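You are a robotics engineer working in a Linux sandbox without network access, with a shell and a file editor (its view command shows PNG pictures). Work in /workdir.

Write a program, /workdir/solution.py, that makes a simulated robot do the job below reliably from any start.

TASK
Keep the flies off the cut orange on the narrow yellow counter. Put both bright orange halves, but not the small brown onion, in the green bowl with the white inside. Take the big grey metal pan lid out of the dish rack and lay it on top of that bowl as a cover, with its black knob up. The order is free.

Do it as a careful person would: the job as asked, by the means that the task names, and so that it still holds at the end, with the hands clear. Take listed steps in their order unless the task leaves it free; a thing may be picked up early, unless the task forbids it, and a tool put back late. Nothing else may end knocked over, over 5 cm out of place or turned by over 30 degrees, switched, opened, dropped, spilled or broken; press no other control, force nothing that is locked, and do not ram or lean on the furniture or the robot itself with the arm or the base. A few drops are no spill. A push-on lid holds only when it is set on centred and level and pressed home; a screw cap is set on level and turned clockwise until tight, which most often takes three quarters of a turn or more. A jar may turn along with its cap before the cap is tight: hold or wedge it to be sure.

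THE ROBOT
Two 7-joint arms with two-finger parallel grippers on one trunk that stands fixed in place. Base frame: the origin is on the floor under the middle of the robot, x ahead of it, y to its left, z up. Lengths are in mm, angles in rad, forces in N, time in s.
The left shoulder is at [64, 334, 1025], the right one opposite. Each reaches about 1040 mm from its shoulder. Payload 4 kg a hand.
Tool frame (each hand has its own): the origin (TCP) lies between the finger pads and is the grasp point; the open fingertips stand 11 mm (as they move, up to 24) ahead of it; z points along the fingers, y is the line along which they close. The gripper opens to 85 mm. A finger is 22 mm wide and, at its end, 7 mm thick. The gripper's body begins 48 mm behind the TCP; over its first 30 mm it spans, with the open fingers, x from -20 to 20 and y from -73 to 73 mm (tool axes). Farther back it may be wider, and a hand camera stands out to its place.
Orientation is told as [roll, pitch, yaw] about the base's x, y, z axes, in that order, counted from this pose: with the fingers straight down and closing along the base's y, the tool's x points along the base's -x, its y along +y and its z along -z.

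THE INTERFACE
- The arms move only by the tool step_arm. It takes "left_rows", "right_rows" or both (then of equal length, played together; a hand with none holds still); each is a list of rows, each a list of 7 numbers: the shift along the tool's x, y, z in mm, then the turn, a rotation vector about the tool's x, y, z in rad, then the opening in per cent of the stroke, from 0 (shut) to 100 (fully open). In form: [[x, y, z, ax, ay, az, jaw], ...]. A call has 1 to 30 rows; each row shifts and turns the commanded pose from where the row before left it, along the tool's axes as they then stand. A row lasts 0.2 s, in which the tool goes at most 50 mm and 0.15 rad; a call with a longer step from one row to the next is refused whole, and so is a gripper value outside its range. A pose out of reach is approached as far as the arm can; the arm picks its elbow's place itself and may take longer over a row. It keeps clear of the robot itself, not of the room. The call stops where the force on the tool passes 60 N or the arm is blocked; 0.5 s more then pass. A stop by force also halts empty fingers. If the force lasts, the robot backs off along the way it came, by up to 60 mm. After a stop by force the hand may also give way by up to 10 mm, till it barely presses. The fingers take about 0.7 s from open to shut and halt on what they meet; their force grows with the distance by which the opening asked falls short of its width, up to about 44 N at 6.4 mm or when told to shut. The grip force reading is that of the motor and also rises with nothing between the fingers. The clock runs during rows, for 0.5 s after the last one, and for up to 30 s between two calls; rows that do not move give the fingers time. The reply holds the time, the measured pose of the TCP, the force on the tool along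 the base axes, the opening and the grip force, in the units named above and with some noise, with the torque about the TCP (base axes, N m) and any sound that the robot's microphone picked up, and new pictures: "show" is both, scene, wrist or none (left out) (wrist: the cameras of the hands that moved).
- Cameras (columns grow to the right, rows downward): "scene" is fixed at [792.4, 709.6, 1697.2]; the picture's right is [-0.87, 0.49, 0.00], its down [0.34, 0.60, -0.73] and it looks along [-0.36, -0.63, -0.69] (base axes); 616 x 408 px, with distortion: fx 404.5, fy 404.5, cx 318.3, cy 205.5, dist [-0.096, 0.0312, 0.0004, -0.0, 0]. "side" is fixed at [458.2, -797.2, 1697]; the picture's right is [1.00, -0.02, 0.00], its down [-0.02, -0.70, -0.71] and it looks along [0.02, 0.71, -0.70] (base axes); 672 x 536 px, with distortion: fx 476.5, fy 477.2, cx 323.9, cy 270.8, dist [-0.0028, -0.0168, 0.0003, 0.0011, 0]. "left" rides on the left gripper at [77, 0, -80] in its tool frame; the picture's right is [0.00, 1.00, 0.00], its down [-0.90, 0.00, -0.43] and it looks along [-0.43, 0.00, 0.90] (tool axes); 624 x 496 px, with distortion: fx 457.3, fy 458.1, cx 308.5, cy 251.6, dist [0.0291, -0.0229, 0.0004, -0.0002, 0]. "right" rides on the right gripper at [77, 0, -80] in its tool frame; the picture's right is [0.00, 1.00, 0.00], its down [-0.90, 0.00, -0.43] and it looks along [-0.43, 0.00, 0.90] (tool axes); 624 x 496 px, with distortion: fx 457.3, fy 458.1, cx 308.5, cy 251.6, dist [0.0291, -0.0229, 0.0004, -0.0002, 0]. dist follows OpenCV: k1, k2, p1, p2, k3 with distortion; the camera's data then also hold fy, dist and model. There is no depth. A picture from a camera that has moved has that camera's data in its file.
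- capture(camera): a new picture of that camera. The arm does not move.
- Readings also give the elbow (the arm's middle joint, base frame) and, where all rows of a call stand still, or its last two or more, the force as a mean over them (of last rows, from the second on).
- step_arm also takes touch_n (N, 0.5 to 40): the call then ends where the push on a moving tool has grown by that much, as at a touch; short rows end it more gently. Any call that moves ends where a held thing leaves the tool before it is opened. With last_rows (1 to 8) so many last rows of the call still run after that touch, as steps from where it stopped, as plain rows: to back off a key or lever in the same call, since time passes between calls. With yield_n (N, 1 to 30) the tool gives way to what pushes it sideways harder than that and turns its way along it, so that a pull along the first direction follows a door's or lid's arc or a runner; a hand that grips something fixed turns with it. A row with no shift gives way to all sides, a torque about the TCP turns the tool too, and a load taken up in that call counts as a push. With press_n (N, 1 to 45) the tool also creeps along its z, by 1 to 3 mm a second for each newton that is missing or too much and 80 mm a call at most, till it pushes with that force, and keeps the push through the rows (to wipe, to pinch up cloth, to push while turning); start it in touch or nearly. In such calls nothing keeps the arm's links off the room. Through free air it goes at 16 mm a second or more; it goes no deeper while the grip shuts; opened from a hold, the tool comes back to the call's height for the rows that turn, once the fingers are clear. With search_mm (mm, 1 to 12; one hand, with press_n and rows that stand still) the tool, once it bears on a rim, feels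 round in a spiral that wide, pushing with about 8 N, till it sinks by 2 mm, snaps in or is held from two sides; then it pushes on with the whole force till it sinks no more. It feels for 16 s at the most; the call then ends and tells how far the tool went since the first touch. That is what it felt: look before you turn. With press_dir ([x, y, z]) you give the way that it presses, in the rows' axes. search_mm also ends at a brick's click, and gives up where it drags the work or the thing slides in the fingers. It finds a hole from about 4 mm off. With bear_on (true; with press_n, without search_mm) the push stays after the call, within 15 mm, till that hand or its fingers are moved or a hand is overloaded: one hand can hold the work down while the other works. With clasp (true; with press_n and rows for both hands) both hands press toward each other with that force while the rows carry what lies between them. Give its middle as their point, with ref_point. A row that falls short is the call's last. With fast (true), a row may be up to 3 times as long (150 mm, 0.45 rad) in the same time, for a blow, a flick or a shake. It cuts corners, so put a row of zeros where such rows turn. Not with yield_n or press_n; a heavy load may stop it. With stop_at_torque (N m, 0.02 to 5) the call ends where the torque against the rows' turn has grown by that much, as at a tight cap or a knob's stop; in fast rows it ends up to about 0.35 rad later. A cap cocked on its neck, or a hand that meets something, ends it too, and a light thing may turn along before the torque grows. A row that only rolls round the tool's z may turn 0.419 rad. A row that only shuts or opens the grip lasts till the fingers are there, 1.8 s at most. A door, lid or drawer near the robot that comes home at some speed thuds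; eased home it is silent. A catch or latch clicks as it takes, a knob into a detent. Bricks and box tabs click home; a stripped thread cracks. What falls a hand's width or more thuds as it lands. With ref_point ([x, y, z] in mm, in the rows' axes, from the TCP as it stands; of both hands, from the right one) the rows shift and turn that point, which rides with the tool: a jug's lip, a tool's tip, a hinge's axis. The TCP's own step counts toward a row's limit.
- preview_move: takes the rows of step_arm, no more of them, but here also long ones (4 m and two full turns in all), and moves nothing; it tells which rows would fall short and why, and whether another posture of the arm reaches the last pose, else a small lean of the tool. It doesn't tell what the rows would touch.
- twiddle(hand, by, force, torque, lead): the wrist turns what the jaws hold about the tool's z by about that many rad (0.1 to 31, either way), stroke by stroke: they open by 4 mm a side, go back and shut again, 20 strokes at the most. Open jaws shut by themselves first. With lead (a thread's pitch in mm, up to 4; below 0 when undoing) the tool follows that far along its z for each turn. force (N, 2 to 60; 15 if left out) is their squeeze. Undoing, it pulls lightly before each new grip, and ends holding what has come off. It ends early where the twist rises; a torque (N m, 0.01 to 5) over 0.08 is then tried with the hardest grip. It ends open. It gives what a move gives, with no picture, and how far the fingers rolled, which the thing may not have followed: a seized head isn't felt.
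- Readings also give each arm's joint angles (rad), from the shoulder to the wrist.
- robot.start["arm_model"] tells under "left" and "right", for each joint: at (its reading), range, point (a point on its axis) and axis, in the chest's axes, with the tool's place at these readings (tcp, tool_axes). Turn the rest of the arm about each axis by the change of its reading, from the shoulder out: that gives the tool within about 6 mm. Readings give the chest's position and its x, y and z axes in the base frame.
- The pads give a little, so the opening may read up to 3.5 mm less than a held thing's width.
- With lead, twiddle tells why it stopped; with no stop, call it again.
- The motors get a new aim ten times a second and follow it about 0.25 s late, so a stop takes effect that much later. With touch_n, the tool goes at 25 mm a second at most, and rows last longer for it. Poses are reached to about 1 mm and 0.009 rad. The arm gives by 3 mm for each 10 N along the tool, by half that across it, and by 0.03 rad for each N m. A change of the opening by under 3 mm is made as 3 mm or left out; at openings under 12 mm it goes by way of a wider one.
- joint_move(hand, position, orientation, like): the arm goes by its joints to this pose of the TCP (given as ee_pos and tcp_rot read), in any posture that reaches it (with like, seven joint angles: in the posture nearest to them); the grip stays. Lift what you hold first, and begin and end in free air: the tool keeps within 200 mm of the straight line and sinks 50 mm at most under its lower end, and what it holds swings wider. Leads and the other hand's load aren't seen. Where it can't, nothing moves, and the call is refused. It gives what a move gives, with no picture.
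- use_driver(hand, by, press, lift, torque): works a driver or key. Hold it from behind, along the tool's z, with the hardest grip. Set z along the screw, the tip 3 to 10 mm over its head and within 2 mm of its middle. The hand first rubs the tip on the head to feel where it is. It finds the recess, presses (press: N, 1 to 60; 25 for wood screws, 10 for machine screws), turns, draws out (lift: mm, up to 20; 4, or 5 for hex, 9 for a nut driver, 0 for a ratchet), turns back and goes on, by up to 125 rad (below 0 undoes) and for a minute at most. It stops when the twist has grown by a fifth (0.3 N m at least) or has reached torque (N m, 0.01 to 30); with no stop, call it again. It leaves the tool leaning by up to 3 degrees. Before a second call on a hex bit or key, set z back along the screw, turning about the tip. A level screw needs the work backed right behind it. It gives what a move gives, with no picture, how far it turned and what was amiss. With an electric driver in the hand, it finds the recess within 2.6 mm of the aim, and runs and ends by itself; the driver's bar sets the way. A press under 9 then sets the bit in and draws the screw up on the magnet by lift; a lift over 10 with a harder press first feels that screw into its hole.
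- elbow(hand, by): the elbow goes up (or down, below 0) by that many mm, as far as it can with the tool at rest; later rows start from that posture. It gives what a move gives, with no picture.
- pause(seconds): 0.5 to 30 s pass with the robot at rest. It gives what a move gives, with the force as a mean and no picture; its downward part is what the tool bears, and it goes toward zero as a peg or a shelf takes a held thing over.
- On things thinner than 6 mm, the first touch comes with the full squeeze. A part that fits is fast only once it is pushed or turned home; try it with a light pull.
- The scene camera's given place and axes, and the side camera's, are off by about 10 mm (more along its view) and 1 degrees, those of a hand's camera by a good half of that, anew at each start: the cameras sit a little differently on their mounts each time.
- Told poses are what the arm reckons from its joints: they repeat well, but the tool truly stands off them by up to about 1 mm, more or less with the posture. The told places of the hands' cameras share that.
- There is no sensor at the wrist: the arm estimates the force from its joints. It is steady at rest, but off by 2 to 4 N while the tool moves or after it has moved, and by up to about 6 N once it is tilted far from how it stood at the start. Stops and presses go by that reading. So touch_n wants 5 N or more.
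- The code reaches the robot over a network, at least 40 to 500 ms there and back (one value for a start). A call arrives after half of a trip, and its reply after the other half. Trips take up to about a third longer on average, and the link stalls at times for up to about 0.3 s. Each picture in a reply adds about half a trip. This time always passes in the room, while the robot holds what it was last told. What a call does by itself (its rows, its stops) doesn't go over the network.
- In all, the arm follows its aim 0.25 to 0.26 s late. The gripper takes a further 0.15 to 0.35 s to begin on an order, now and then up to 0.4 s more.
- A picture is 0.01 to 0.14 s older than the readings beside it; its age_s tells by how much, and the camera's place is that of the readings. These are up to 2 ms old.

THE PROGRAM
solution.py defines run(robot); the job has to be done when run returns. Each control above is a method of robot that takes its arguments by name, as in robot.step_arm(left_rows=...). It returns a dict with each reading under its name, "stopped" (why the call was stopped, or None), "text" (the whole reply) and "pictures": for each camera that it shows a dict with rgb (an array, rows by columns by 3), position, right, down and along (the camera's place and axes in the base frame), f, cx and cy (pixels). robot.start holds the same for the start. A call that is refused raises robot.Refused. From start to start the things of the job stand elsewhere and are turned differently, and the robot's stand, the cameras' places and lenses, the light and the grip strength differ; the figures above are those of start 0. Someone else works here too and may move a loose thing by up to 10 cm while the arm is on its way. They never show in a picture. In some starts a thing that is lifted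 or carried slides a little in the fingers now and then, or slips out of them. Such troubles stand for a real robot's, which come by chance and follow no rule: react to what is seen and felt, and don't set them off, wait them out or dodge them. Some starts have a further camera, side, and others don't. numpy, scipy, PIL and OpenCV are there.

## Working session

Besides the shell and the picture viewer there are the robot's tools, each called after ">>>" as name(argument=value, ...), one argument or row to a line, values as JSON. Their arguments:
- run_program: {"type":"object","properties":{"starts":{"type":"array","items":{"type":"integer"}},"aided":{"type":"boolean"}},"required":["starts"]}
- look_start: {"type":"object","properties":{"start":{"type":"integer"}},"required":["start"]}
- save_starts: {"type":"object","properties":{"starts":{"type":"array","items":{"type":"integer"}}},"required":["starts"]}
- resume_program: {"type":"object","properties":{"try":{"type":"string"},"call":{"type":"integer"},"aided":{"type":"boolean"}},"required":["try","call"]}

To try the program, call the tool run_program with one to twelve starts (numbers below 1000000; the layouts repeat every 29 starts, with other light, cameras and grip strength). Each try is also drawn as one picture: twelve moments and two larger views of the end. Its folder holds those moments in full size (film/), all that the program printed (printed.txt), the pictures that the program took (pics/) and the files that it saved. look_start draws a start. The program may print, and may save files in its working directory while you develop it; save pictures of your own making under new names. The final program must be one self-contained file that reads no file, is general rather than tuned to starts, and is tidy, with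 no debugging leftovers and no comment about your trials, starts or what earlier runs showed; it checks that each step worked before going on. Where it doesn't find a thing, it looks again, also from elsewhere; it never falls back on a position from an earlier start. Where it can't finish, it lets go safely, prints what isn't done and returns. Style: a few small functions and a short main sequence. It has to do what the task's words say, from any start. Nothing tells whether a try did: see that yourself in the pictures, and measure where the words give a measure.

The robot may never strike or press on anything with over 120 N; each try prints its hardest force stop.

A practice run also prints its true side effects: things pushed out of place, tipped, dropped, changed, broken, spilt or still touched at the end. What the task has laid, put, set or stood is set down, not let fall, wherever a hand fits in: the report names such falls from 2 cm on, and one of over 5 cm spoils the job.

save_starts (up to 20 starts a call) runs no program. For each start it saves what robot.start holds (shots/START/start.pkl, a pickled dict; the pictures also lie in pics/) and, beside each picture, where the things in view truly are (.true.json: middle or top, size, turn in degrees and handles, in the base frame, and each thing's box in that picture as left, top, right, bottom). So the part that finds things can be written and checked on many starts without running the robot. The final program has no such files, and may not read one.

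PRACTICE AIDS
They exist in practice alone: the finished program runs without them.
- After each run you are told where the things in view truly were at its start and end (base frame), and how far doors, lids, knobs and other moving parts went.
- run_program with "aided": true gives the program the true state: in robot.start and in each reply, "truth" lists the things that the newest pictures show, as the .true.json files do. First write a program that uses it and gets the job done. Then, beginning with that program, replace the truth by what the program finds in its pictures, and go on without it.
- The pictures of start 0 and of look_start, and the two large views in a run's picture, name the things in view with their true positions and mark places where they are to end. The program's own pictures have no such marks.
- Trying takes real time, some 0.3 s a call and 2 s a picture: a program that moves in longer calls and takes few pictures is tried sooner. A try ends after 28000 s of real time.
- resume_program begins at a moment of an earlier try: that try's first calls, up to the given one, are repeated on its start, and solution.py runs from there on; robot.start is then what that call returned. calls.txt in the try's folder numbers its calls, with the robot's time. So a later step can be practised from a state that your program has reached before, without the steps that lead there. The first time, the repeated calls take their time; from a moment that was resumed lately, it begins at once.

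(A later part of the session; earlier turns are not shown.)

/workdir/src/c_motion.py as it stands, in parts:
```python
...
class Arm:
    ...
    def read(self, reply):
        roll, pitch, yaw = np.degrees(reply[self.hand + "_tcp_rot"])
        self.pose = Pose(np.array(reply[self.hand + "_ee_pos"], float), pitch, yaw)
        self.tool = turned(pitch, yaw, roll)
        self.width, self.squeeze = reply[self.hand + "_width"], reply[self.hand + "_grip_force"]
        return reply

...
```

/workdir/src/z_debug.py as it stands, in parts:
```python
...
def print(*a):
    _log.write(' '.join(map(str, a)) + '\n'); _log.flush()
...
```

```bash
cd /workdir && python3 slips.py 052; for r in 051 052; do echo == $r; grep -E "^==|^ r .* w(6|7[0-5])" runs/${r}_start87004/log.txt | cut -c1-150 | head -48; done; cat src/z_debug.py | head -70
```

```text
052_19 turn [562,-281,918] p-35 w66.3/62 g12.7 -> +2s 5/27 [567,-280,952] p-16 [566,-283,914] t0
052_19 turn [563,-280,918] p-35 w66.3/62 g12.3 -> +2s 6/27 [570,-278,952] p-12 [564,-281,914] t0
052_3 turn [537,-417,917] p-42 w66.5/62 g14.9 -> +3s 13/18 [563,-400,951] p26 [549,-372,914] t0
052_3 turn [543,-626,918] p-42 w66.0/62 g12.2 -> +2s 10/30 [563,-603,951] p0 [547,-581,914] t0
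052_44 turn [590,-355,917] p-42 w66.4/62 g15.0 -> +3s 10/26 [612,-328,952] p0 [590,-311,914] t0
052_44 turn [586,-304,916] p-42 w67.6/62 g16.6 -> +3s 5/27 [598,-302,952] p-23 [592,-311,914] t0
052_5 turn [496,-588,916] p-42 w66.3/62 g17.9 -> +4s 13/18 [552,-540,952] p26 [545,-525,914] t0
052_87004 put_ [561,-282,938] p0 w67.3/66 g2.9 -> +0s 3/3 [561,-282,938] p0 [564,-280,915] t163
052_87004    nothing put_ [561,-282,937] p0 [564,-279,915] t163 [517,-384,914] t0
052_87136 turn [679,-315,917] p-35 w67.0/62 g14.4 -> +3s 11/28 [624,-299,950] p0 [600,-279,914] t0
052_87136 put_ [621,-310,938] p0 w68.0/62 g18.2 -> +1s 6/13 [618,-286,1010] p0 [630,-305,914] t180
== 051
== turn_over 29.6
 r  3  [511,-242,917] p-42 y60 w67.0/64 g13.2 F[0,3,2] q[0.2,0.5,0.6,2.1,-1.3,1.1,-0.8] t51 
 r 28  [583,-294,950] p65 y134 w67.0/64 g12.8 F[1,-1,0] q[1.4,1.1,1.3,2.0,0.2,0.2,-1.5] t57 
 r  4t [584,-294,932] p65 y135 w67.0/64 g12.4 F[1,0,1] q[1.4,1.1,1.3,2.0,0.2,0.2,-1.5] t59 
== put_in_bowl 80.0
 r  3  [573,-285,938] p14 y-60 w67.7/64 g13.4 F[-1,0,4] q[0.1,0.7,0.2,1.3,-0.3,1.4,2.3] t93 
 r 13  [583,-116,1010] p0 y-60 w67.7/64 g12.5 F[2,0,-1] q[0.5,0.7,0.3,1.1,-0.2,1.5,1.8] t97 
 r  4  [580,-115,975] p0 y-60 w67.7/64 g12.3 F[1,-1,1] q[0.5,0.7,0.3,1.2,-0.2,1.3,1.8] t99 
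 r  6t [581,-114,946] p-0 y-60 w67.7/64 g12.2 F[-2,0,0] q[0.5,0.7,0.3,1.2,-0.2,1.3,1.8] t101 
== turn_over 114.5
 r  3  [515,-381,916] p-42 y-60 w67.7/64 g13.1 F[2,-1,3] q[0.8,0.5,0.7,2.1,0.8,0.6,1.2] t126 
 r 28  [586,-330,951] p65 y-135 w67.7/64 g12.8 F[-1,3,1] q[-1.0,0.7,-0.6,2.1,-1.4,0.7,2.6] t133 
 r  4t [586,-329,933] p65 y-135 w67.7/64 g13.2 F[0,3,2] q[-1.0,0.8,-0.6,2.1,-1.5,0.7,2.7] t134 
== put_in_bowl 153.6
 r  3  [567,-347,938] p-0 y-60 w68.0/64 g16.8 F[-2,0,6] q[-0.2,0.6,-0.2,1.4,0.1,1.1,2.0] t165 
 r 19  [556,-66,1009] p-0 y-60 w68.0/64 g16.4 F[0,0,-1] q[0.4,0.7,-0.3,1.1,0.2,1.4,1.5] t169 
 r  3  [554,-66,987] p0 y-60 w68.0/64 g16.2 F[0,0,0] q[0.4,0.7,-0.3,1.1,0.2,1.4,1.5] t171 
 r  7t [555,-67,957] p0 y-60 w68.0/64 g16.1 F[-1,-1,1] q[0.3,0.7,-0.3,1.2,0.2,1.3,1.5] t173 
== watch 198.0
== take_lid 213.6
== hold_aside 236.5
== lower_lid 246.1
== recover 262.8
== recover 276.0
== 052
== turn_over 30.2
 r  3  [511,-242,917] p-42 y60 w67.7/66 g8.9 F[2,2,5] q[0.3,0.5,0.8,2.1,-1.3,1.1,-0.8] t51 
 r  3  [510,-243,917] p-42 y60 w65.5/62 g14.2 F[1,2,6] q[0.3,0.5,0.8,2.1,-1.3,1.2,-0.8] t53 
 r 28  [583,-293,951] p65 y135 w65.5/62 g14.1 F[0,0,-1] q[1.4,1.1,1.4,2.0,-0.0,0.3,-1.3] t60 
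 r  4t [583,-294,933] p65 y136 w65.5/62 g14.1 F[1,-1,1] q[1.4,1.2,1.3,2.0,-0.0,0.2,-1.3] t62 
== put_in_bowl 83.0
 r  3  [561,-282,938] p0 y-60 w67.3/66 g2.9 F[1,0,1] q[0.3,0.6,0.3,1.5,-0.2,1.1,2.2] t96 stopped in row 3 (right hand): the held thing left the tool; 
 r  3  [561,-282,937] p0 y-60 w63.7/62 g1.7 F[1,-1,1] q[0.3,0.6,0.3,1.5,-0.2,1.1,2.2] t98 
== recover 97.5
== put_in_bowl 113.6
 r  3  [561,-287,936] p0 y-39 w65.9/66 g1.2 F[1,2,2] q[0.1,0.6,-0.0,1.5,0.0,1.1,2.4] t126 
 r  3  [561,-287,936] p0 y-40 w64.1/62 g4.7 F[0,0,0] q[0.1,0.6,-0.0,1.5,0.0,1.1,2.4] t128 
 r 13  [588,-109,1011] p-0 y-40 w64.1/62 g4.9 F[0,0,1] q[0.4,0.7,-0.0,1.0,0.0,1.5,2.0] t132 
 r  4  [588,-110,974] p0 y-40 w64.1/62 g5.2 F[1,-2,1] q[0.4,0.7,-0.1,1.1,0.0,1.4,2.0] t134 
 r  6t [589,-110,946] p0 y-40 w64.1/62 g5.7 F[0,0,2] q[0.4,0.7,-0.1,1.2,0.0,1.3,2.0] t136 
== turn_over 149.8
 r  3  [515,-379,917] p-42 y-60 w67.7/66 g7.9 F[0,-2,4] q[0.7,0.5,0.4,2.1,0.9,0.7,1.1] t160 
 r  3  [515,-380,917] p-42 y-60 w65.9/62 g15.9 F[-1,-2,4] q[0.7,0.5,0.4,2.1,0.9,0.7,1.1] t163 
 r 28  [584,-330,950] p65 y-135 w65.9/62 g15.9 F[1,3,2] q[-1.1,0.9,-0.9,2.1,-1.3,0.5,2.6] t170 
 r  4t [585,-330,932] p65 y-135 w65.9/62 g15.7 F[0,2,1] q[-1.1,0.9,-0.9,2.1,-1.3,0.4,2.6] t171 
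== put_in_bowl 189.6
 r  3  [574,-338,937] p9 y-26 w67.7/66 g7.8 F[-1,-1,3] q[-0.3,0.7,-0.5,1.2,0.3,1.4,2.5] t201 
 r  3  [574,-338,938] p9 y-26 w65.9/62 g16.3 F[-1,-1,4] q[-0.3,0.7,-0.5,1.2,0.3,1.4,2.5] t203 
 r 17  [541,-85,1009] p-0 y-16 w65.9/62 g16.3 F[1,0,2] q[0.2,0.6,-0.6,1.2,0.3,1.4,2.2] t207 
 r  3  [539,-86,986] p0 y-16 w65.9/62 g16.1 F[0,1,0] q[0.2,0.7,-0.6,1.2,0.3,1.4,2.2] t209 
 r  6t [539,-86,957] p-0 y-16 w65.9/62 g16.5 F[-1,1,1] q[0.2,0.7,-0.6,1.3,0.3,1.3,2.1] t211 
== watch 232.9
== take_lid 248.9
== hold_aside 272.4
== lower_lid 282.0
== recover 298.5
== recover 311.8


# ---- practice logging
import pickle, sys, traceback
DEBUG = 1
_log = open('log.txt', 'w')
def print(*a):
    _log.write(' '.join(map(str, a)) + '\n'); _log.flush()
_S = dict(n=0, truth={}, last='', t=0)
def _truth(reply):
    T = [t for t in reply.get('truth', []) or [] if t['name'] in ('orange half', 'enamel bowl', 'pan lid', 'onion')]
    s = ' | '.join(f"{t['name'][:4]} {[int(v) for v in t['centre']]} t{t['tilt']}" for t in sorted(T, key=lambda t: (t['name'], -t['centre'][1])))
    if s and s != _S['last']:
        print('     T', s); _S['last'] = s
def _caller():
    return next((f.name for f in reversed(traceback.extract_stack()[:-2]) if f.name not in ('look_from', '<listcomp>', '_look', 'look', 'look_again', 'check')), '')
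_read0 = Arm.read
def _read(self, reply):
    _S['reply'] = reply; _S['t'] = reply.get('clock', 0)
    return _read0(self, reply)
Arm.read = _read
_play0 = Arm.play
def _play(self, rows, **o):
    st = _play0(self, rows, **o); r = _S['reply']; h = self.hand
    print(f" {h[0]} {len(rows):2d}{'t' if o else ' '} {np.round(self.pose.pos).astype(int).tolist()} p{self.pose.pitch:.0f} y{self.pose.yaw:.0f} w{self.width}/{self.jaws:.0f} g{self.squeeze} F{np.round(r[h+'_wrist_force']).astype(int).tolist()} q{np.round(r[h+'_joint angles'],1).tolist()} t{r['clock']:.0f}".replace(', ', ','), (st or '')[:90])
    _truth(r)
    return st
Arm.play = _play
_reach0 = Arm.reaches
def _reach(self, poses):
    ok = _reach0(self, poses)
    if not ok: print('   unreachable', np.round(poses[-1].pos), round(poses[-1].pitch), round(poses[-1].yaw))
    return ok
Arm.reaches = _reach
def _look(self):
    r = self.robot.capture(camera=self.hand); _S['n'] += 1
    m = np.zeros(4) if self.mount is None else self.mount
    name = f"p{_S['n']:02d}_{_caller()}{'_left' if self.hand == 'left' else ''}"
    pickle.dump(dict(pictures=r['pictures'], truth=r.get('truth', []), width=self.width, tcp=self.pose.pos, rot=self.tool, mount=m), open(name + '.pkl', 'wb'))
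    print('   look', name); _truth(r)
    return View(r['pictures'][self.hand], self.pose.pos, self.tool, self.width, m)
Arm.look = _look
def _wrap(name, fmt):
    f = globals()[name]
    def g(*a, **k):
        out = f(*a, **k); print('  ', name, fmt(out, *a)); return out
    globals()[name] = g
def _fr(f): return f"{f.kind[0]} {np.round(f.centre + (18.5 * f.axis if f.kind == 'half' else 0)).astype(int).tolist()} t{tilt(f):.0f} s{f.seen:.2f}"
_wrap('find_fruit', lambda out, *a: ' | '.join(map(_fr, out)))
_wrap('find_bowl', lambda out, *a: None if out is None else np.round(out[:2], 1))
_wrap('find_counter', lambda out, *a: out)
_wrap('find_mount', lambda out, *a: np.round(out, 3))
_wrap('best_pose', lambda p, arm, opts, things, wall, above: f"{np.round(p.pos)} p{p.pitch:.0f} y{p.yaw:.0f} clear {clearance(p, things, wall):.0f}")
for _n in ('turn_over', 'put_in_bowl', 'recover', 'take_lid', 'lower_lid', 'watch', 'hold_aside'):
    def _mk(n, f):
        def g(*a, **k):
            print('==', n, _S['t']); return f(*a, **k)
        return g
    globals()[_n] = _mk(_n, globals()[_n])
_run0 = run
def run(robot):
    try:
        _run0(robot)
    except Exception:
        print(traceback.format_exc())
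    print('END', _S['t'])
```

```bash
cd /workdir && sed -n 36,43p runs/052_start87004/calls.txt | tr '\n' ';'; grep -n -A12 "== put_in_bowl 83.0" runs/052_start87004/log.txt | cut -c1-210
cat > solution.py <<'EOF'
def run(robot):
    def go(ws):
        s = robot.step_arm(right_rows=[[0, 0, 0, 0, 0, 0, w / 85 * 100] for w in ws])
        print(ws, s["clock"], s["right_width"], s["right_grip_force"], s["right_wrist_force"], s["right_ee_pos"], s["stopped"])
    def wait(n):
        out = []
        for _ in range(n):
            s = robot.capture(camera="right")
            out.append((s["clock"], s.get("right_width"), s.get("right_grip_force")))
        print("   ", out)
    go([65.5]); wait(6)
    go([85]); go([72]); wait(2); go([69]); wait(6); go([65.5]); wait(6)
    go([85] * 3)
    s = robot.step_arm(right_rows=[[0, 0, -20, 0, 0, 0, 100]] * 3)
EOF
```

```text
36 84.9 s preview_move;37 88.8 s step_arm;38 89.0 s capture;39 93.1 s step_arm;40 95.6 s step_arm;41 97.5 s step_arm;42 99.2 s step_arm;43 101.3 s step_arm;43:== put_in_bowl 83.0
44-   best_pose [ 583. -115.  941.] p0 y300 clear 51
45-   best_pose [ 562. -283.  936.] p-0 y300 clear 30
46- r 12  [561,-283,996] p-0 y-60 w85.0/85 g0.0 F[0,0,1] q[0.3,0.5,0.3,1.4,-0.2,1.3,2.1] t89 
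47-   look p08_take
48-   find_fruit h [564, -279, 915] t163 s1.18 | h [515, -384, 914] t0 s0.88
49- r 12t [560,-282,937] p0 y-60 w85.0/85 g0.0 F[0,1,1] q[0.3,0.6,0.3,1.5,-0.2,1.1,2.2] t93 
50- r  3  [561,-282,938] p0 y-60 w67.3/66 g2.9 F[1,0,1] q[0.3,0.6,0.3,1.5,-0.2,1.1,2.2] t96 stopped in row 3 (right hand): the held thing left the tool; the commanded pose is now the
51-     T enam [570, -93, 925] t0 | onio [563, -511, 921] t0 | oran [564, -279, 915] t163 | oran [517, -384, 914] t0 | pan  [605, 415, 1030] t105
52- r  3  [561,-282,937] p0 y-60 w63.7/62 g1.7 F[1,-1,1] q[0.3,0.6,0.3,1.5,-0.2,1.1,2.2] t98 
53-Trying again: the fingers closed on nothing
54-== recover 97.5
55- r  3  [561,-282,938] p0 y-60 w85.3/85 g0.1 F[2,-1,0] q[0.3,0.6,0.3,1.5,-0.2,1.1,2.2] t99 
```

>>> resume_program(
  try="052_start87004",
  call=39,
)

```text
start 87004: the program crashed; ended at 95 s after 2 calls; force stops 0; side effects: orange half is still touched; picture: runs/053_start87004/film.png
truly, at the start (base frame, mm): orange half middle [513.0, -237.0, 914.0], turned -87.0 degrees; enamel bowl middle [570.0, -93.0, 925.0], turned 177.0 degrees; orange half middle [517.0, -384.0, 914.0], turned -27.0 degrees; pan lid middle [605.0, 415.0, 1030.0], turned 180.0 degrees; left hutch door middle [726.0, -353.0, 1199.0], slid to 0.0 (shut 0.0, open 500.0); salad bowl middle [705.0, 195.0, 1002.0], turned 0.0 degrees; onion middle [563.0, -511.0, 921.0], turned 0.0 degrees; dish soap bottle middle [735.0, 38.0, 1026.0], turned 0.0 degrees; mixing bowl middle [705.0, 195.0, 962.0], turned 0.0 degrees
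truly, at the end (base frame, mm): orange half middle [564.0, -279.0, 915.0], turned 96.0 degrees; enamel bowl middle [570.0, -93.0, 925.0], turned 177.0 degrees; orange half middle [517.0, -384.0, 914.0], turned -27.0 degrees; pan lid middle [605.0, 415.0, 1030.0], turned 180.0 degrees; counter drawer middle [644.0, -298.0, 751.0], slid to 45.0 (shut 0.0, open 312.0); onion middle [563.0, -511.0, 921.0], turned 0.0 degrees; left hutch door middle [726.0, -353.0, 1199.0], slid to 0.0 (shut 0.0, open 500.0); dish soap bottle middle [735.0, 38.0, 1026.0], turned 0.0 degrees; salad bowl middle [705.0, 195.0, 1002.0], turned 0.0 degrees; mixing bowl middle [705.0, 195.0, 962.0], turned 0.0 degrees; dish rack middle [765.0, 320.0, 953.0], turned 0.0 degrees
truly, parts that move: left hutch door slides from 0 (shut) to 500 (open) mm: 0 at the start, 0 to 0 on the way, 0 at the end; counter drawer slides from 0 (shut) to 312 (open) mm: 45 at the start, 45 to 45 on the way, 45 at the end; right hutch door slides from 0 (shut) to 500 (open) mm: 0 at the start, 0 to 0 on the way, 0 at the end
[65.5] 94.6 66.2 12.6 [0.5, 0.9, 3.1] [560.8, -282.5, 938.1] None
Traceback (most recent call last):
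  File "solution.py", line 11, in run
    go([65.5]); wait(6)
                ~~~~^^^
  File "solution.py", line 9, in wait
    out.append((s["clock"], s.get("right_width"), s.get("right_grip_force")))
                ~^^^^^^^^^
KeyError: 'clock'
```

```bash
cd /workdir && cat > solution.py <<'EOF'
def run(robot):
    def go(ws):
        s = robot.step_arm(right_rows=[[0, 0, 0, 0, 0, 0, w / 85 * 100] for w in ws])
        print(ws, s["clock"], s["right_width"], s["right_grip_force"], s["right_wrist_force"], s["right_ee_pos"], s["stopped"])
    def wait(n):
        out = []
        for _ in range(n):
            s = robot.pause(seconds=0.5)
            out.append((s["clock"], s.get("right_width"), s.get("right_grip_force")))
        print("   ", out)
    go([65.5]); wait(8)
    go([85]); go([72]); wait(2); go([69]); wait(6); go([65.5]); wait(6)
    go([85] * 3)
    s = robot.step_arm(right_rows=[[0, 0, -20, 0, 0, 0, 100]] * 3)
EOF
```

```text
(no output)
```

>>> resume_program(
  try="052_start87004",
  call=39,
)

```text
start 87004: the program ran to its end; ended at 130 s after 29 calls; force stops 0; side effects: none; picture: runs/054_start87004/film.png
truly, at the start (base frame, mm): orange half middle [513.0, -237.0, 914.0], turned -87.0 degrees; enamel bowl middle [570.0, -93.0, 925.0], turned 177.0 degrees; orange half middle [517.0, -384.0, 914.0], turned -27.0 degrees; pan lid middle [605.0, 415.0, 1030.0], turned 180.0 degrees; left hutch door middle [726.0, -353.0, 1199.0], slid to 0.0 (shut 0.0, open 500.0); salad bowl middle [705.0, 195.0, 1002.0], turned 0.0 degrees; onion middle [563.0, -511.0, 921.0], turned 0.0 degrees; dish soap bottle middle [735.0, 38.0, 1026.0], turned 0.0 degrees; mixing bowl middle [705.0, 195.0, 962.0], turned 0.0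 degrees
truly, at the end (base frame, mm): orange half middle [564.0, -279.0, 915.0], turned 96.0 degrees; enamel bowl middle [570.0, -93.0, 925.0], turned 177.0 degrees; orange half middle [517.0, -384.0, 914.0], turned -27.0 degrees; pan lid middle [605.0, 415.0, 1030.0], turned 180.0 degrees; onion middle [563.0, -511.0, 921.0], turned 0.0 degrees; counter drawer middle [644.0, -298.0, 751.0], slid to 45.0 (shut 0.0, open 312.0); left hutch door middle [726.0, -353.0, 1199.0], slid to 0.0 (shut 0.0, open 500.0); dish soap bottle middle [735.0, 38.0, 1026.0], turned 0.0 degrees; salad bowl middle [705.0, 195.0, 1002.0], turned 0.0 degrees; mixing bowl middle [705.0, 195.0, 962.0], turned 0.0 degrees; dish rack middle [765.0, 320.0, 953.0], turned 0.0 degrees
truly, parts that move: left hutch door slides from 0 (shut) to 500 (open) mm: 0 at the start, 0 to 0 on the way, 0 at the end; counter drawer slides from 0 (shut) to 312 (open) mm: 45 at the start, 45 to 45 on the way, 45 at the end
[65.5] 94.6 66.2 12.6 [0.5, 0.9, 3.1] [560.8, -282.5, 938.1] None
    [(95.8, 67.0, 2.6), (97.0, 67.0, 2.0), (98.3, 67.0, 2.3), (99.5, 67.0, 2.1), (100.7, 67.0, 2.7), (101.9, 67.0, 2.1), (103.1, 67.0, 1.8), (104.3, 67.0, 2.3)]
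[85] 105.7 85.3 0.0 [0.9, -0.4, 2.1] [560.2, -282.4, 937.5] None
[72] 107.0 72.4 0.1 [0.8, -0.5, 2.1] [560.3, -282.4, 937.5] None
    [(108.2, 72.4, 0.0), (109.4, 72.4, 0.0)]
[69] 110.9 69.1 0.0 [0.9, -0.2, 2.2] [560.3, -282.4, 937.5] None
    [(112.1, 69.1, 0.1), (113.3, 69.1, 0.1), (114.5, 69.1, 0.1), (115.8, 69.1, 0.0), (117.0, 69.1, 0.0), (118.2, 69.1, 0.0)]
[65.5] 119.6 66.2 2.5 [0.3, 0.0, 3.0] [560.2, -282.4, 937.9] None
    [(120.8, 66.2, 3.4), (122.1, 66.2, 3.0), (123.3, 66.2, 2.7), (124.5, 66.2, 3.2), (125.7, 66.2, 3.6), (127.0, 66.2, 2.3)]
[85, 85, 85] 128.7 85.3 0.1 [-0.1, -1.2, 1.5] [560.1, -282.4, 937.5] None
```

```bash
cd /workdir && cat > solution.py <<'EOF'
def run(robot):
    def go(ws):
        s = robot.step_arm(right_rows=[[0, 0, 0, 0, 0, 0, w / 85 * 100] for w in ws])
        p = robot.pause(seconds=0.5)
        print(ws, s["clock"], s["right_width"], s["right_grip_force"], "->", p["right_width"], p["right_grip_force"], s["right_ee_pos"], s["stopped"])
    for _ in range(3):
        go([73, 69.5, 66, 66]); go([85])
    for _ in range(3):
        go([73, 66, 66]); go([85])
    for _ in range(3):
        go([66, 66, 66]); go([85])
    s = robot.step_arm(right_rows=[[0, 0, -20, 0, 0, 0, 100]] * 3)
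EOF
```

```text
(no output)
```

>>> resume_program(
  try="052_start87004",
  call=39,
)

```text
start 87004: the program ran to its end; ended at 147 s after 37 calls; force stops 0; side effects: none; picture: runs/055_start87004/film.png
truly, at the start (base frame, mm): orange half middle [513.0, -237.0, 914.0], turned -87.0 degrees; enamel bowl middle [570.0, -93.0, 925.0], turned 177.0 degrees; orange half middle [517.0, -384.0, 914.0], turned -27.0 degrees; pan lid middle [605.0, 415.0, 1030.0], turned 180.0 degrees; left hutch door middle [726.0, -353.0, 1199.0], slid to 0.0 (shut 0.0, open 500.0); salad bowl middle [705.0, 195.0, 1002.0], turned 0.0 degrees; onion middle [563.0, -511.0, 921.0], turned 0.0 degrees; dish soap bottle middle [735.0, 38.0, 1026.0], turned 0.0 degrees; mixing bowl middle [705.0, 195.0, 962.0], turned 0.0 degrees
truly, at the end (base frame, mm): orange half middle [564.0, -280.0, 915.0], turned 94.0 degrees; enamel bowl middle [570.0, -93.0, 925.0], turned 177.0 degrees; orange half middle [517.0, -384.0, 914.0], turned -27.0 degrees; pan lid middle [605.0, 415.0, 1030.0], turned 180.0 degrees; onion middle [563.0, -511.0, 921.0], turned 0.0 degrees; counter drawer middle [644.0, -298.0, 751.0], slid to 45.0 (shut 0.0, open 312.0); left hutch door middle [726.0, -353.0, 1199.0], slid to 0.0 (shut 0.0, open 500.0); dish soap bottle middle [735.0, 38.0, 1026.0], turned 0.0 degrees; salad bowl middle [705.0, 195.0, 1002.0], turned 0.0 degrees; mixing bowl middle [705.0, 195.0, 962.0], turned 0.0 degrees; dish rack middle [765.0, 320.0, 953.0], turned 0.0 degrees
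truly, parts that move: left hutch door slides from 0 (shut) to 500 (open) mm: 0 at the start, 0 to 0 on the way, 0 at the end; counter drawer slides from 0 (shut) to 312 (open) mm: 45 at the start, 45 to 45 on the way, 45 at the end
[73, 69.5, 66, 66] 95.5 67.7 2.8 -> 65.9 1.0 [560.9, -282.3, 936.5] stopped in row 4 (right hand): the held thing left the tool; the commanded pose is now the measured one
[85] 98.3 85.3 0.1 -> 85.3 0.0 [560.5, -282.7, 936.6] None
[73, 69.5, 66, 66] 101.4 67.0 3.2 -> 67.0 2.3 [560.7, -282.6, 937.0] None
[85] 104.0 85.3 0.2 -> 85.3 0.0 [560.5, -282.4, 936.0] None
[73, 69.5, 66, 66] 107.1 66.2 3.9 -> 66.2 3.7 [560.5, -282.4, 936.4] None
[85] 109.6 85.3 0.1 -> 85.3 0.0 [560.5, -282.4, 936.3] None
[73, 66, 66] 113.5 74.5 2.3 -> 66.2 1.4 [560.4, -282.3, 935.9] stopped in row 3 (right hand): the held thing left the tool; the commanded pose is now the measured one
[85] 116.2 85.3 0.1 -> 85.3 0.1 [560.4, -282.2, 936.0] None
[73, 66, 66] 119.7 69.8 0.2 -> 67.0 1.0 [560.4, -282.3, 935.4] stopped in row 3 (right hand): the held thing left the tool; the commanded pose is now the measured one
[85] 122.3 85.0 0.1 -> 85.0 0.1 [560.5, -282.3, 935.6] None
[73, 66, 66] 125.2 66.2 2.1 -> 66.2 1.8 [560.5, -282.3, 935.7] None
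[85] 127.7 85.3 0.1 -> 85.3 0.0 [560.5, -282.3, 935.7] None
[66, 66, 66] 130.6 67.0 0.8 -> 67.0 0.4 [560.5, -282.3, 935.8] None
[85] 133.2 85.3 0.1 -> 85.3 0.1 [560.5, -282.3, 935.8] None
[66, 66, 66] 136.1 67.0 0.9 -> 67.0 1.3 [560.5, -282.2, 935.8] None
[85] 138.6 85.3 0.1 -> 85.3 0.0 [560.5, -282.2, 935.8] None
[66, 66, 66] 141.6 67.0 1.4 -> 67.0 0.6 [560.5, -282.2, 935.9] None
[85] 144.1 85.3 0.0 -> 85.3 0.1 [560.6, -282.2, 935.5] None
```

```bash
cd /workdir && cat > dent2.py <<'EOF'
import re,glob,sys
import numpy as np
R=[]
for d in sorted(glob.glob('runs/*')):
    try: L=open(d+'/log.txt').read().split('\n')
    except OSError: continue
    if int(d[5:8])<20: continue
    phase=''; h=None; H=[]
    for l in L:
        if l.startswith('=='): phase=l.split()[1][:4]; h=None
        m=re.match(r' r +(\d+)(t?) +\[(.*?)\] p(\S+) y(\S+) w(\S+)/(\d+) g(\S+) .* t(\d+) ?(.*)',l)
        if not m or phase not in('turn','put_'): continue
        if int(m[7])<72:
            if h is None: h=dict(phase=phase,pitch=float(m[4]),close=[],rest=[],slip=False); H.append(h)
            (h['close'] if m[1]=='3' and not h['rest'] else h['rest']).append((float(m[6]),int(m[7]),float(m[8])))
            if 'left the tool' in m[10]: h['slip']=True
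        else: h=None
    prev=[]
    for h in H:
        if h['phase']=='turn': prev.append(h)
        elif h['close']:
            if prev and all(p['close'] for p in prev):
                w,j,g=h['close'][-1]
                R.append((d[5:],len(prev),min(p['close'][-1][1] for p in prev),max(p['close'][-1][2] for p in prev),w+g/5.5,h['close'],[p['close'] for p in prev]))
            prev=[]
for aim in (64,62,61):
    A=np.array([(r[3],r[4]) for r in R if r[2]==aim])
    print(aim,len(A),'zero-force width',np.percentile(A[:,1],[0,5,25,50,75,100]).round(1),'corr with turn squeeze',np.corrcoef(A.T)[0,1].round(2))
for r in sorted(R,key=lambda r:r[4])[:14]: print(r[0],round(r[4],1),r[5],r[6][-2:])
EOF
python3 dent2.py
```

```text
64 67 zero-force width [59.  69.9 70.9 71.3 71.6 72.6] corr with turn squeeze 0.09
62 16 zero-force width [64.  67.6 69.6 70.8 71.5 72.3] corr with turn squeeze 0.29
61 54 zero-force width [64.1 65.1 70.2 71.2 71.7 72.3] corr with turn squeeze -0.08
025_start21 59.0 [(64.6, 64, 2.8), (58.9, 61, 0.3)] [[(66.6, 64, 12.7)]]
052_start87004 64.0 [(67.3, 66, 2.9), (63.7, 62, 1.7)] [[(67.7, 66, 8.9), (65.5, 62, 14.2)]]
025_start23 64.1 [(64.0, 64, 0.5)] [[(66.8, 64, 11.4), (65.5, 61, 20.8)]]
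020_start1 64.1 [(63.9, 64, 1.3)] [[(66.7, 64, 11.8), (65.5, 61, 17.3)]]
025_start25 65.0 [(64.8, 64, 1.0)] [[(67.2, 64, 10.3), (66.0, 61, 18.3)]]
025_start20 65.2 [(64.9, 64, 1.6)] [[(67.6, 64, 9.8), (66.5, 61, 17.3)]]
023_start12 68.4 [(67.0, 64, 11.3), (65.1, 61, 18.1)] [[(67.0, 64, 10.6), (65.1, 61, 18.4)]]
052_start87004 68.9 [(67.7, 66, 7.8), (65.9, 62, 16.3)] [[(67.7, 66, 7.9), (65.9, 62, 15.9)]]
025_start24 68.9 [(67.3, 64, 11.4), (65.7, 61, 17.7)] [[(66.7, 64, 10.7), (65.7, 61, 18.0)]]
028_start1806 68.9 [(68.5, 64, 11.5), (65.9, 61, 16.7)] [[(67.2, 64, 11.3), (65.9, 61, 17.5)]]
023_start8 69.4 [(67.3, 64, 10.5), (66.0, 61, 18.5)] [[(66.6, 64, 12.9)]]
051_start3 69.4 [(67.5, 64, 10.6)] [[(66.8, 64, 8.4)]]
052_start5 69.4 [(68.6, 66, 11.1), (66.3, 62, 17.3)] [[(68.0, 66, 9.7), (66.0, 62, 16.8)]]
052_start24 69.4 [(69.3, 66, 10.3), (66.7, 62, 15.1)] [[(67.7, 66, 6.1), (65.7, 62, 13.2)]]
```

```bash
cd /workdir && cp final_v5.py solution.py && for r in 025_start23 020_start1 025_start25 025_start20 025_start21; do echo "## $r"; grep -B5 -A3 -E "^ r +3 .* w6[34]\.[0-9]/64 g[012]\." runs/$r/log.txt | grep -E "find_fruit|^ r +3|^     T|Trying" | cut -c1-170 | head -6;  grep -E "^ r +3 .* w6[0-9]\.[0-9]/6" runs/$r/log.txt | awk '{print $4,$6,$7}' | tr '\n' ';'; echo; done
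```

```text
## 025_start23
     T enam [535, -214, 925] t0 | onio [626, -630, 921] t0 | oran [554, -229, 921] t178 | oran [571, -507, 915] t164 | pan  [605, 365, 1030] t105
   find_fruit h [570, -508, 915] t163 s1.18 | o [626, -630, 921] t0 s0.65
 r  3  [573,-503,936] p0 y-48 w64.0/64 g0.5 F[1,1,1] q[-0.7,0.8,-0.8,1.3,0.5,1.3,2.3] t148 stopped in row 3 (right hand): the held thing left the tool; the commanded pose
     T enam [535, -214, 925] t0 | onio [626, -630, 921] t0 | oran [554, -229, 921] t178 | oran [572, -506, 917] t151 | pan  [605, 365, 1030] t105
Trying again: the fingers closed on nothing
p-42 w66.5/64 g8.4;p-42 w64.8/61 g18.0;p0 w68.0/64 g15.3;p-42 w66.8/64 g11.4;p-42 w65.5/61 g20.8;p0 w64.0/64 g0.5;p-0 w68.4/64 g18.7;p0 w68.4/64 g18.0;
## 020_start1
     T enam [569, -256, 925] t0 | onio [563, -712, 921] t0 | oran [555, -491, 915] t164 | oran [513, -618, 914] t0 | pan  [605, 365, 1030] t105
   find_fruit h [554, -491, 915] t164 s1.18 | h [510, -617, 914] t0 s0.76
 r  3  [552,-496,936] p-0 y-50 w63.9/64 g1.3 F[-1,-2,-1] q[-0.5,0.6,-0.3,1.4,0.2,1.2,2.5] t88 stopped in row 3 (right hand): the held thing left the tool; the commanded p
     T enam [569, -256, 925] t0 | onio [563, -712, 921] t0 | oran [553, -494, 917] t151 | oran [513, -618, 914] t0 | pan  [605, 365, 1030] t105
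Trying again: the fingers closed on nothing
   find_fruit h [560, -486, 914] t178 s1.18
p-42 w66.7/64 g11.8;p-42 w65.5/61 g17.3;p-0 w63.9/64 g1.3;p0 w63.9/64 g0.1;p-0 w68.3/64 g15.2;p-42 w66.7/64 g8.9;p-42 w65.5/61 g16.4;p-0 w69.2/64 g16.2;p-0 w68.8/64 g15.6;
## 025_start25
   find_fruit h [564, -273, 915] t164 s1.18 | h [595, -374, 914] t0 s1.14
 r  3  [560,-276,940] p-0 y-60 w64.8/64 g1.0 F[0,-2,1] q[-0.2,0.6,-0.6,1.5,0.3,1.2,1.7] t76 stopped in row 3 (right hand): the held thing left the tool; the commanded pos
     T enam [557, -84, 925] t0 | onio [563, -495, 921] t0 | oran [562, -274, 916] t160 | oran [596, -374, 914] t0 | pan  [605, 415, 1030] t105
Trying again: the fingers closed on nothing
   find_fruit h [562, -274, 915] t164 s1.18 | h [595, -374, 914] t0 s0.95
 r  3  [559,-277,937] p0 y-40 w64.3/64 g1.0 F[-1,-1,2] q[0.1,0.6,-0.0,1.5,0.0,1.1,2.3] t103 
p-35 w67.2/64 g10.3;p-35 w66.0/61 g18.3;p-0 w64.8/64 g1.0;p0 w64.3/64 g1.0;p0 w68.8/64 g18.6;p0 w68.0/64 g12.1;p-42 w67.7/64 g13.7;p-42 w67.2/64 g9.8;p-42 w66.0/61 g18.7;p-0 w68.8/64 g15.7;p-0 w68.8/64 g15.2;
## 025_start20
     T enam [587, -123, 925] t0 | onio [613, -620, 921] t0 | oran [597, -148, 922] t164 | oran [621, -443, 915] t164 | pan  [655, 465, 1030] t105
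   find_fruit h [621, -445, 915] t164 s1.18
 r  3  [617,-449,938] p-0 y-64 w64.9/64 g1.6 F[0,0,1] q[-0.4,0.7,-0.4,1.2,0.3,1.3,2.0] t147 
     T enam [587, -123, 925] t0 | onio [613, -620, 921] t0 | oran [597, -148, 922] t164 | oran [618, -444, 916] t158 | pan  [655, 465, 1030] t105
Trying again: the fingers closed on nothing
p-35 w67.6/64 g10.8;p-35 w66.5/61 g17.0;p0 w68.1/64 g10.9;p0 w67.2/61 g17.7;p-42 w67.6/64 g9.8;p-42 w66.5/61 g17.3;p-0 w64.9/64 g1.6;p0 w68.8/64 g15.1;p0 w68.8/64 g14.4;
## 025_start21
     T enam [563, -45, 925] t0 | onio [563, -684, 921] t0 | oran [566, -433, 915] t164 | oran [510, -551, 914] t0 | pan  [605, 465, 1030] t105
   find_fruit h [565, -433, 915] t165 s1.18 | h [508, -550, 914] t0 s0.50
 r  3  [562,-437,938] p-0 y-40 w64.6/64 g2.8 F[1,-2,4] q[-0.1,0.6,0.1,1.4,-0.1,1.1,2.7] t108 
     T enam [563, -45, 925] t0 | onio [563, -684, 921] t0 | oran [564, -436, 916] t158 | oran [510, -551, 914] t0 | pan  [605, 465, 1030] t105
 r  3  [562,-436,936] p0 y-40 w58.9/61 g0.3 F[1,-2,2] q[-0.2,0.6,0.1,1.4,-0.1,1.1,2.7] t110 stopped in row 3 (right hand): the held thing left the tool; the commanded pos
     T enam [563, -45, 925] t0 | onio [563, -684, 921] t0 | oran [563, -435, 918] t143 | oran [510, -551, 914] t0 | pan  [605, 465, 1030] t105
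p-42 w66.6/64 g12.7;p-0 w64.6/64 g2.8;p-0 w66.9/64 g13.9;p0 w67.8/64 g17.6;p-0 w67.8/64 g17.0;p-42 w66.9/64 g12.8;p0 w67.8/64 g18.5;p0 w67.8/64 g15.1;p0 w67.5/64 g14.1;
```

```bash
cd /workdir && cat > solution.py <<'EOF'
def run(robot):
    s = robot.step_arm(right_rows=[[0, 0, 0, 0, 0, 0, 0]] * 4)
    p = robot.pause(seconds=0.5)
    print("shut", s["right_width"], s["right_grip_force"], p["right_grip_force"])
    robot.step_arm(right_rows=[[0, 0, 0, 0, 0, 0, 100]] * 3)
EOF
```

```text
(no output)
```

>>> run_program(
  starts=[87004,5,26,23,19,27,87007,3062],
  aided=true,
)

```text
start 87004: the program ran to its end; ended at 6 s after 3 calls; force stops 0; side effects: none; picture: runs/056_start87004/film.png
truly, at the start (base frame, mm): orange half middle [513.0, -237.0, 914.0], turned -87.0 degrees; enamel bowl middle [570.0, -93.0, 925.0], turned 177.0 degrees; orange half middle [517.0, -384.0, 914.0], turned -27.0 degrees; pan lid middle [605.0, 415.0, 1030.0], turned 180.0 degrees; left hutch door middle [726.0, -353.0, 1199.0], slid to 0.0 (shut 0.0, open 500.0); salad bowl middle [705.0, 195.0, 1002.0], turned 0.0 degrees; onion middle [563.0, -511.0, 921.0], turned 0.0 degrees; dish soap bottle middle [735.0, 38.0, 1026.0], turned 0.0 degrees; mixing bowl middle [705.0, 195.0, 962.0], turned 0.0 degrees
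truly, at the end (base frame, mm): orange half middle [513.0, -237.0, 914.0], turned -87.0 degrees; enamel bowl middle [570.0, -93.0, 925.0], turned 177.0 degrees; orange half middle [517.0, -384.0, 914.0], turned -27.0 degrees; pan lid middle [605.0, 415.0, 1030.0], turned 180.0 degrees; left hutch door middle [726.0, -353.0, 1199.0], slid to 0.0 (shut 0.0, open 500.0); salad bowl middle [705.0, 195.0, 1002.0], turned 0.0 degrees; onion middle [563.0, -511.0, 921.0], turned 0.0 degrees; dish soap bottle middle [735.0, 38.0, 1026.0], turned 0.0 degrees; mixing bowl middle [705.0, 195.0, 962.0], turned 0.0 degrees
truly, parts that move: left hutch door slides from 0 (shut) to 500 (open) mm: 0 at the start, 0 to 0 on the way, 0 at the end
shut 0.0 24.4 24.1

start 5: the program ran to its end; ended at 6 s after 3 calls; force stops 0; side effects: none; picture: runs/056_start5/film.png
truly, at the start (base frame, mm): orange half middle [513.0, -463.0, 914.0], turned 66.0 degrees; enamel bowl middle [593.0, -257.0, 925.0], turned -143.0 degrees; orange half middle [494.0, -595.0, 915.0], turned -82.0 degrees; pan lid middle [605.0, 415.0, 1030.0], turned 180.0 degrees; dish soap bottle middle [735.0, 38.0, 1026.0], turned 0.0 degrees; salad bowl middle [705.0, 195.0, 1002.0], turned 0.0 degrees
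truly, at the end (base frame, mm): orange half middle [513.0, -463.0, 914.0], turned 66.0 degrees; enamel bowl middle [593.0, -257.0, 925.0], turned -143.0 degrees; orange half middle [494.0, -595.0, 915.0], turned -82.0 degrees; pan lid middle [605.0, 415.0, 1030.0], turned 180.0 degrees; dish soap bottle middle [735.0, 38.0, 1026.0], turned 0.0 degrees; salad bowl middle [705.0, 195.0, 1002.0], turned 0.0 degrees
shut 0.0 31.4 31.2

start 26: the program ran to its end; ended at 5 s after 3 calls; force stops 0; side effects: none; picture: runs/056_start26/film.png
truly, at the start (base frame, mm): orange half middle [551.0, -536.0, 914.0], turned 92.0 degrees; enamel bowl middle [583.0, -356.0, 925.0], turned 45.0 degrees; orange half middle [534.0, -731.0, 914.0], turned -99.0 degrees; pan lid middle [605.0, 365.0, 1030.0], turned 180.0 degrees; dish soap bottle middle [735.0, -12.0, 1026.0], turned 0.0 degrees; left hutch door middle [726.0, -403.0, 1199.0], slid to 0.0 (shut 0.0, open 500.0); salad bowl middle [705.0, 145.0, 1002.0], turned 0.0 degrees; mixing bowl middle [705.0, 145.0, 962.0], turned 0.0 degrees
truly, at the end (base frame, mm): orange half middle [551.0, -536.0, 914.0], turned 92.0 degrees; enamel bowl middle [583.0, -356.0, 925.0], turned 45.0 degrees; orange half middle [534.0, -731.0, 914.0], turned -99.0 degrees; pan lid middle [605.0, 365.0, 1030.0], turned 180.0 degrees; dish soap bottle middle [735.0, -12.0, 1026.0], turned 0.0 degrees; left hutch door middle [726.0, -403.0, 1199.0], slid to 0.0 (shut 0.0, open 500.0); salad bowl middle [705.0, 145.0, 1002.0], turned 0.0 degrees; mixing bowl middle [705.0, 145.0, 962.0], turned 0.0 degrees
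truly, parts that move: left hutch door slides from 0 (shut) to 500 (open) mm: 0 at the start, 0 to 0 on the way, 0 at the end
shut 0.0 26.2 25.9

start 23: the program ran to its end; ended at 5 s after 3 calls; force stops 0; side effects: none; picture: runs/056_start23/film.png
truly, at the start (base frame, mm): orange half middle [568.0, -350.0, 914.0], turned -175.0 degrees; enamel bowl middle [535.0, -214.0, 925.0], turned -179.0 degrees; orange half middle [503.0, -550.0, 914.0], turned -136.0 degrees; pan lid middle [605.0, 365.0, 1030.0], turned 180.0 degrees; left hutch door middle [726.0, -403.0, 1199.0], slid to 0.0 (shut 0.0, open 500.0); salad bowl middle [705.0, 145.0, 1002.0], turned 0.0 degrees; dish soap bottle middle [735.0, -12.0, 1026.0], turned 0.0 degrees; mixing bowl middle [705.0, 145.0, 962.0], turned 0.0 degrees
truly, at the end (base frame, mm): orange half middle [568.0, -350.0, 914.0], turned -175.0 degrees; enamel bowl middle [535.0, -214.0, 925.0], turned -179.0 degrees; orange half middle [503.0, -550.0, 914.0], turned -136.0 degrees; pan lid middle [605.0, 365.0, 1030.0], turned 180.0 degrees; left hutch door middle [726.0, -403.0, 1199.0], slid to 0.0 (shut 0.0, open 500.0); salad bowl middle [705.0, 145.0, 1002.0], turned 0.0 degrees; dish soap bottle middle [735.0, -12.0, 1026.0], turned 0.0 degrees; mixing bowl middle [705.0, 145.0, 962.0], turned 0.0 degrees
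truly, parts that move: left hutch door slides from 0 (shut) to 500 (open) mm: 0 at the start, 0 to 0 on the way, 0 at the end
shut 0.0 28.5 28.3

start 19: the program ran to its end; ended at 6 s after 3 calls; force stops 0; side effects: none; picture: runs/056_start19/film.png
truly, at the start (base frame, mm): orange half middle [565.0, -284.0, 914.0], turned -167.0 degrees; enamel bowl middle [561.0, -105.0, 925.0], turned 125.0 degrees; orange half middle [598.0, -415.0, 914.0], turned -6.0 degrees; pan lid middle [605.0, 415.0, 1030.0], turned 180.0 degrees; dish soap bottle middle [735.0, 38.0, 1026.0], turned 0.0 degrees; salad bowl middle [705.0, 195.0, 1002.0], turned 0.0 degrees; left hutch door middle [726.0, -353.0, 1199.0], slid to 0.0 (shut 0.0, open 500.0); mixing bowl middle [705.0, 195.0, 962.0], turned 0.0 degrees
truly, at the end (base frame, mm): orange half middle [565.0, -284.0, 914.0], turned -167.0 degrees; enamel bowl middle [561.0, -105.0, 925.0], turned 125.0 degrees; orange half middle [598.0, -415.0, 914.0], turned -6.0 degrees; pan lid middle [605.0, 415.0, 1030.0], turned 180.0 degrees; dish soap bottle middle [735.0, 38.0, 1026.0], turned 0.0 degrees; salad bowl middle [705.0, 195.0, 1002.0], turned 0.0 degrees; left hutch door middle [726.0, -353.0, 1199.0], slid to 0.0 (shut 0.0, open 500.0); mixing bowl middle [705.0, 195.0, 962.0], turned 0.0 degrees
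truly, parts that move: left hutch door slides from 0 (shut) to 500 (open) mm: 0 at the start, 0 to 0 on the way, 0 at the end
shut 0.0 26.6 27.1

start 27: the program ran to its end; ended at 6 s after 3 calls; force stops 0; side effects: none; picture: runs/056_start27/film.png
truly, at the start (base frame, mm): orange half middle [506.0, -283.0, 914.0], turned 70.0 degrees; enamel bowl middle [558.0, -112.0, 925.0], turned 16.0 degrees; orange half middle [610.0, -414.0, 914.0], turned -161.0 degrees; pan lid middle [605.0, 415.0, 1030.0], turned 180.0 degrees; left hutch door middle [726.0, -353.0, 1199.0], slid to 0.0 (shut 0.0, open 500.0); dish soap bottle middle [735.0, 38.0, 1026.0], turned 0.0 degrees; salad bowl middle [705.0, 195.0, 1002.0], turned 0.0 degrees; mixing bowl middle [705.0, 195.0, 962.0], turned 0.0 degrees; onion middle [563.0, -550.0, 921.0], turned 0.0 degrees
truly, at the end (base frame, mm): orange half middle [506.0, -283.0, 914.0], turned 70.0 degrees; enamel bowl middle [558.0, -112.0, 925.0], turned 16.0 degrees; orange half middle [610.0, -414.0, 914.0], turned -161.0 degrees; pan lid middle [605.0, 415.0, 1030.0], turned 180.0 degrees; left hutch door middle [726.0, -353.0, 1199.0], slid to 0.0 (shut 0.0, open 500.0); dish soap bottle middle [735.0, 38.0, 1026.0], turned 0.0 degrees; salad bowl middle [705.0, 195.0, 1002.0], turned 0.0 degrees; mixing bowl middle [705.0, 195.0, 962.0], turned 0.0 degrees; onion middle [563.0, -550.0, 921.0], turned 0.0 degrees
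truly, parts that move: left hutch door slides from 0 (shut) to 500 (open) mm: 0 at the start, 0 to 0 on the way, 0 at the end
shut 0.0 22.9 22.2

start 87007: the program ran to its end; ended at 6 s after 3 calls; force stops 0; side effects: none; picture: runs/056_start87007/film.png
truly, at the start (base frame, mm): orange half middle [668.0, -460.0, 914.0], turned 136.0 degrees; enamel bowl middle [579.0, -173.0, 925.0], turned 2.0 degrees; orange half middle [589.0, -806.0, 914.0], turned 73.0 degrees; pan lid middle [655.0, 415.0, 1030.0], turned 180.0 degrees; dish soap bottle middle [785.0, 38.0, 1026.0], turned 0.0 degrees; salad bowl middle [755.0, 195.0, 1002.0], turned 0.0 degrees; mixing bowl middle [755.0, 195.0, 962.0], turned 0.0 degrees
truly, at the end (base frame, mm): orange half middle [668.0, -460.0, 914.0], turned 136.0 degrees; enamel bowl middle [579.0, -173.0, 925.0], turned 2.0 degrees; orange half middle [589.0, -806.0, 914.0], turned 73.0 degrees; pan lid middle [655.0, 415.0, 1030.0], turned 180.0 degrees; dish soap bottle middle [785.0, 38.0, 1026.0], turned 0.0 degrees; salad bowl middle [755.0, 195.0, 1002.0], turned 0.0 degrees; mixing bowl middle [755.0, 195.0, 962.0], turned 0.0 degrees
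shut 0.0 24.9 24.2

start 3062: the program ran to its end; ended at 6 s after 3 calls; force stops 0; side effects: none; picture: runs/056_start3062/film.png
truly, at the start (base frame, mm): orange half middle [680.0, -494.0, 914.0], turned 107.0 degrees; enamel bowl middle [601.0, -240.0, 925.0], turned 73.0 degrees; orange half middle [548.0, -587.0, 915.0], turned -91.0 degrees; pan lid middle [655.0, 415.0, 1030.0], turned 180.0 degrees; dish soap bottle middle [785.0, 38.0, 1026.0], turned 0.0 degrees; salad bowl middle [755.0, 195.0, 1002.0], turned 0.0 degrees; mixing bowl middle [755.0, 195.0, 962.0], turned 0.0 degrees
truly, at the end (base frame, mm): orange half middle [680.0, -494.0, 914.0], turned 107.0 degrees; enamel bowl middle [601.0, -240.0, 925.0], turned 73.0 degrees; orange half middle [548.0, -587.0, 915.0], turned -91.0 degrees; pan lid middle [655.0, 415.0, 1030.0], turned 180.0 degrees; dish soap bottle middle [785.0, 38.0, 1026.0], turned 0.0 degrees; salad bowl middle [755.0, 195.0, 1002.0], turned 0.0 degrees; mixing bowl middle [755.0, 195.0, 962.0], turned 0.0 degrees
shut 0.0 30.6 31.0
```

```bash
cd /workdir && cp final_v5.py solution.py; r=$(ls runs | tail -1 | cut -c1-3); for d in runs/${r}_*; do echo $d $(cat $d/printed.txt); done
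```

```text
runs/056_start19 shut 0.0 26.6 27.1
runs/056_start23 shut 0.0 28.5 28.3
runs/056_start26 shut 0.0 26.2 25.9
runs/056_start27 shut 0.0 22.9 22.2
runs/056_start3062 shut 0.0 30.6 31.0
runs/056_start5 shut 0.0 31.4 31.2
runs/056_start87004 shut 0.0 24.4 24.1
runs/056_start87007 shut 0.0 24.9 24.2
```

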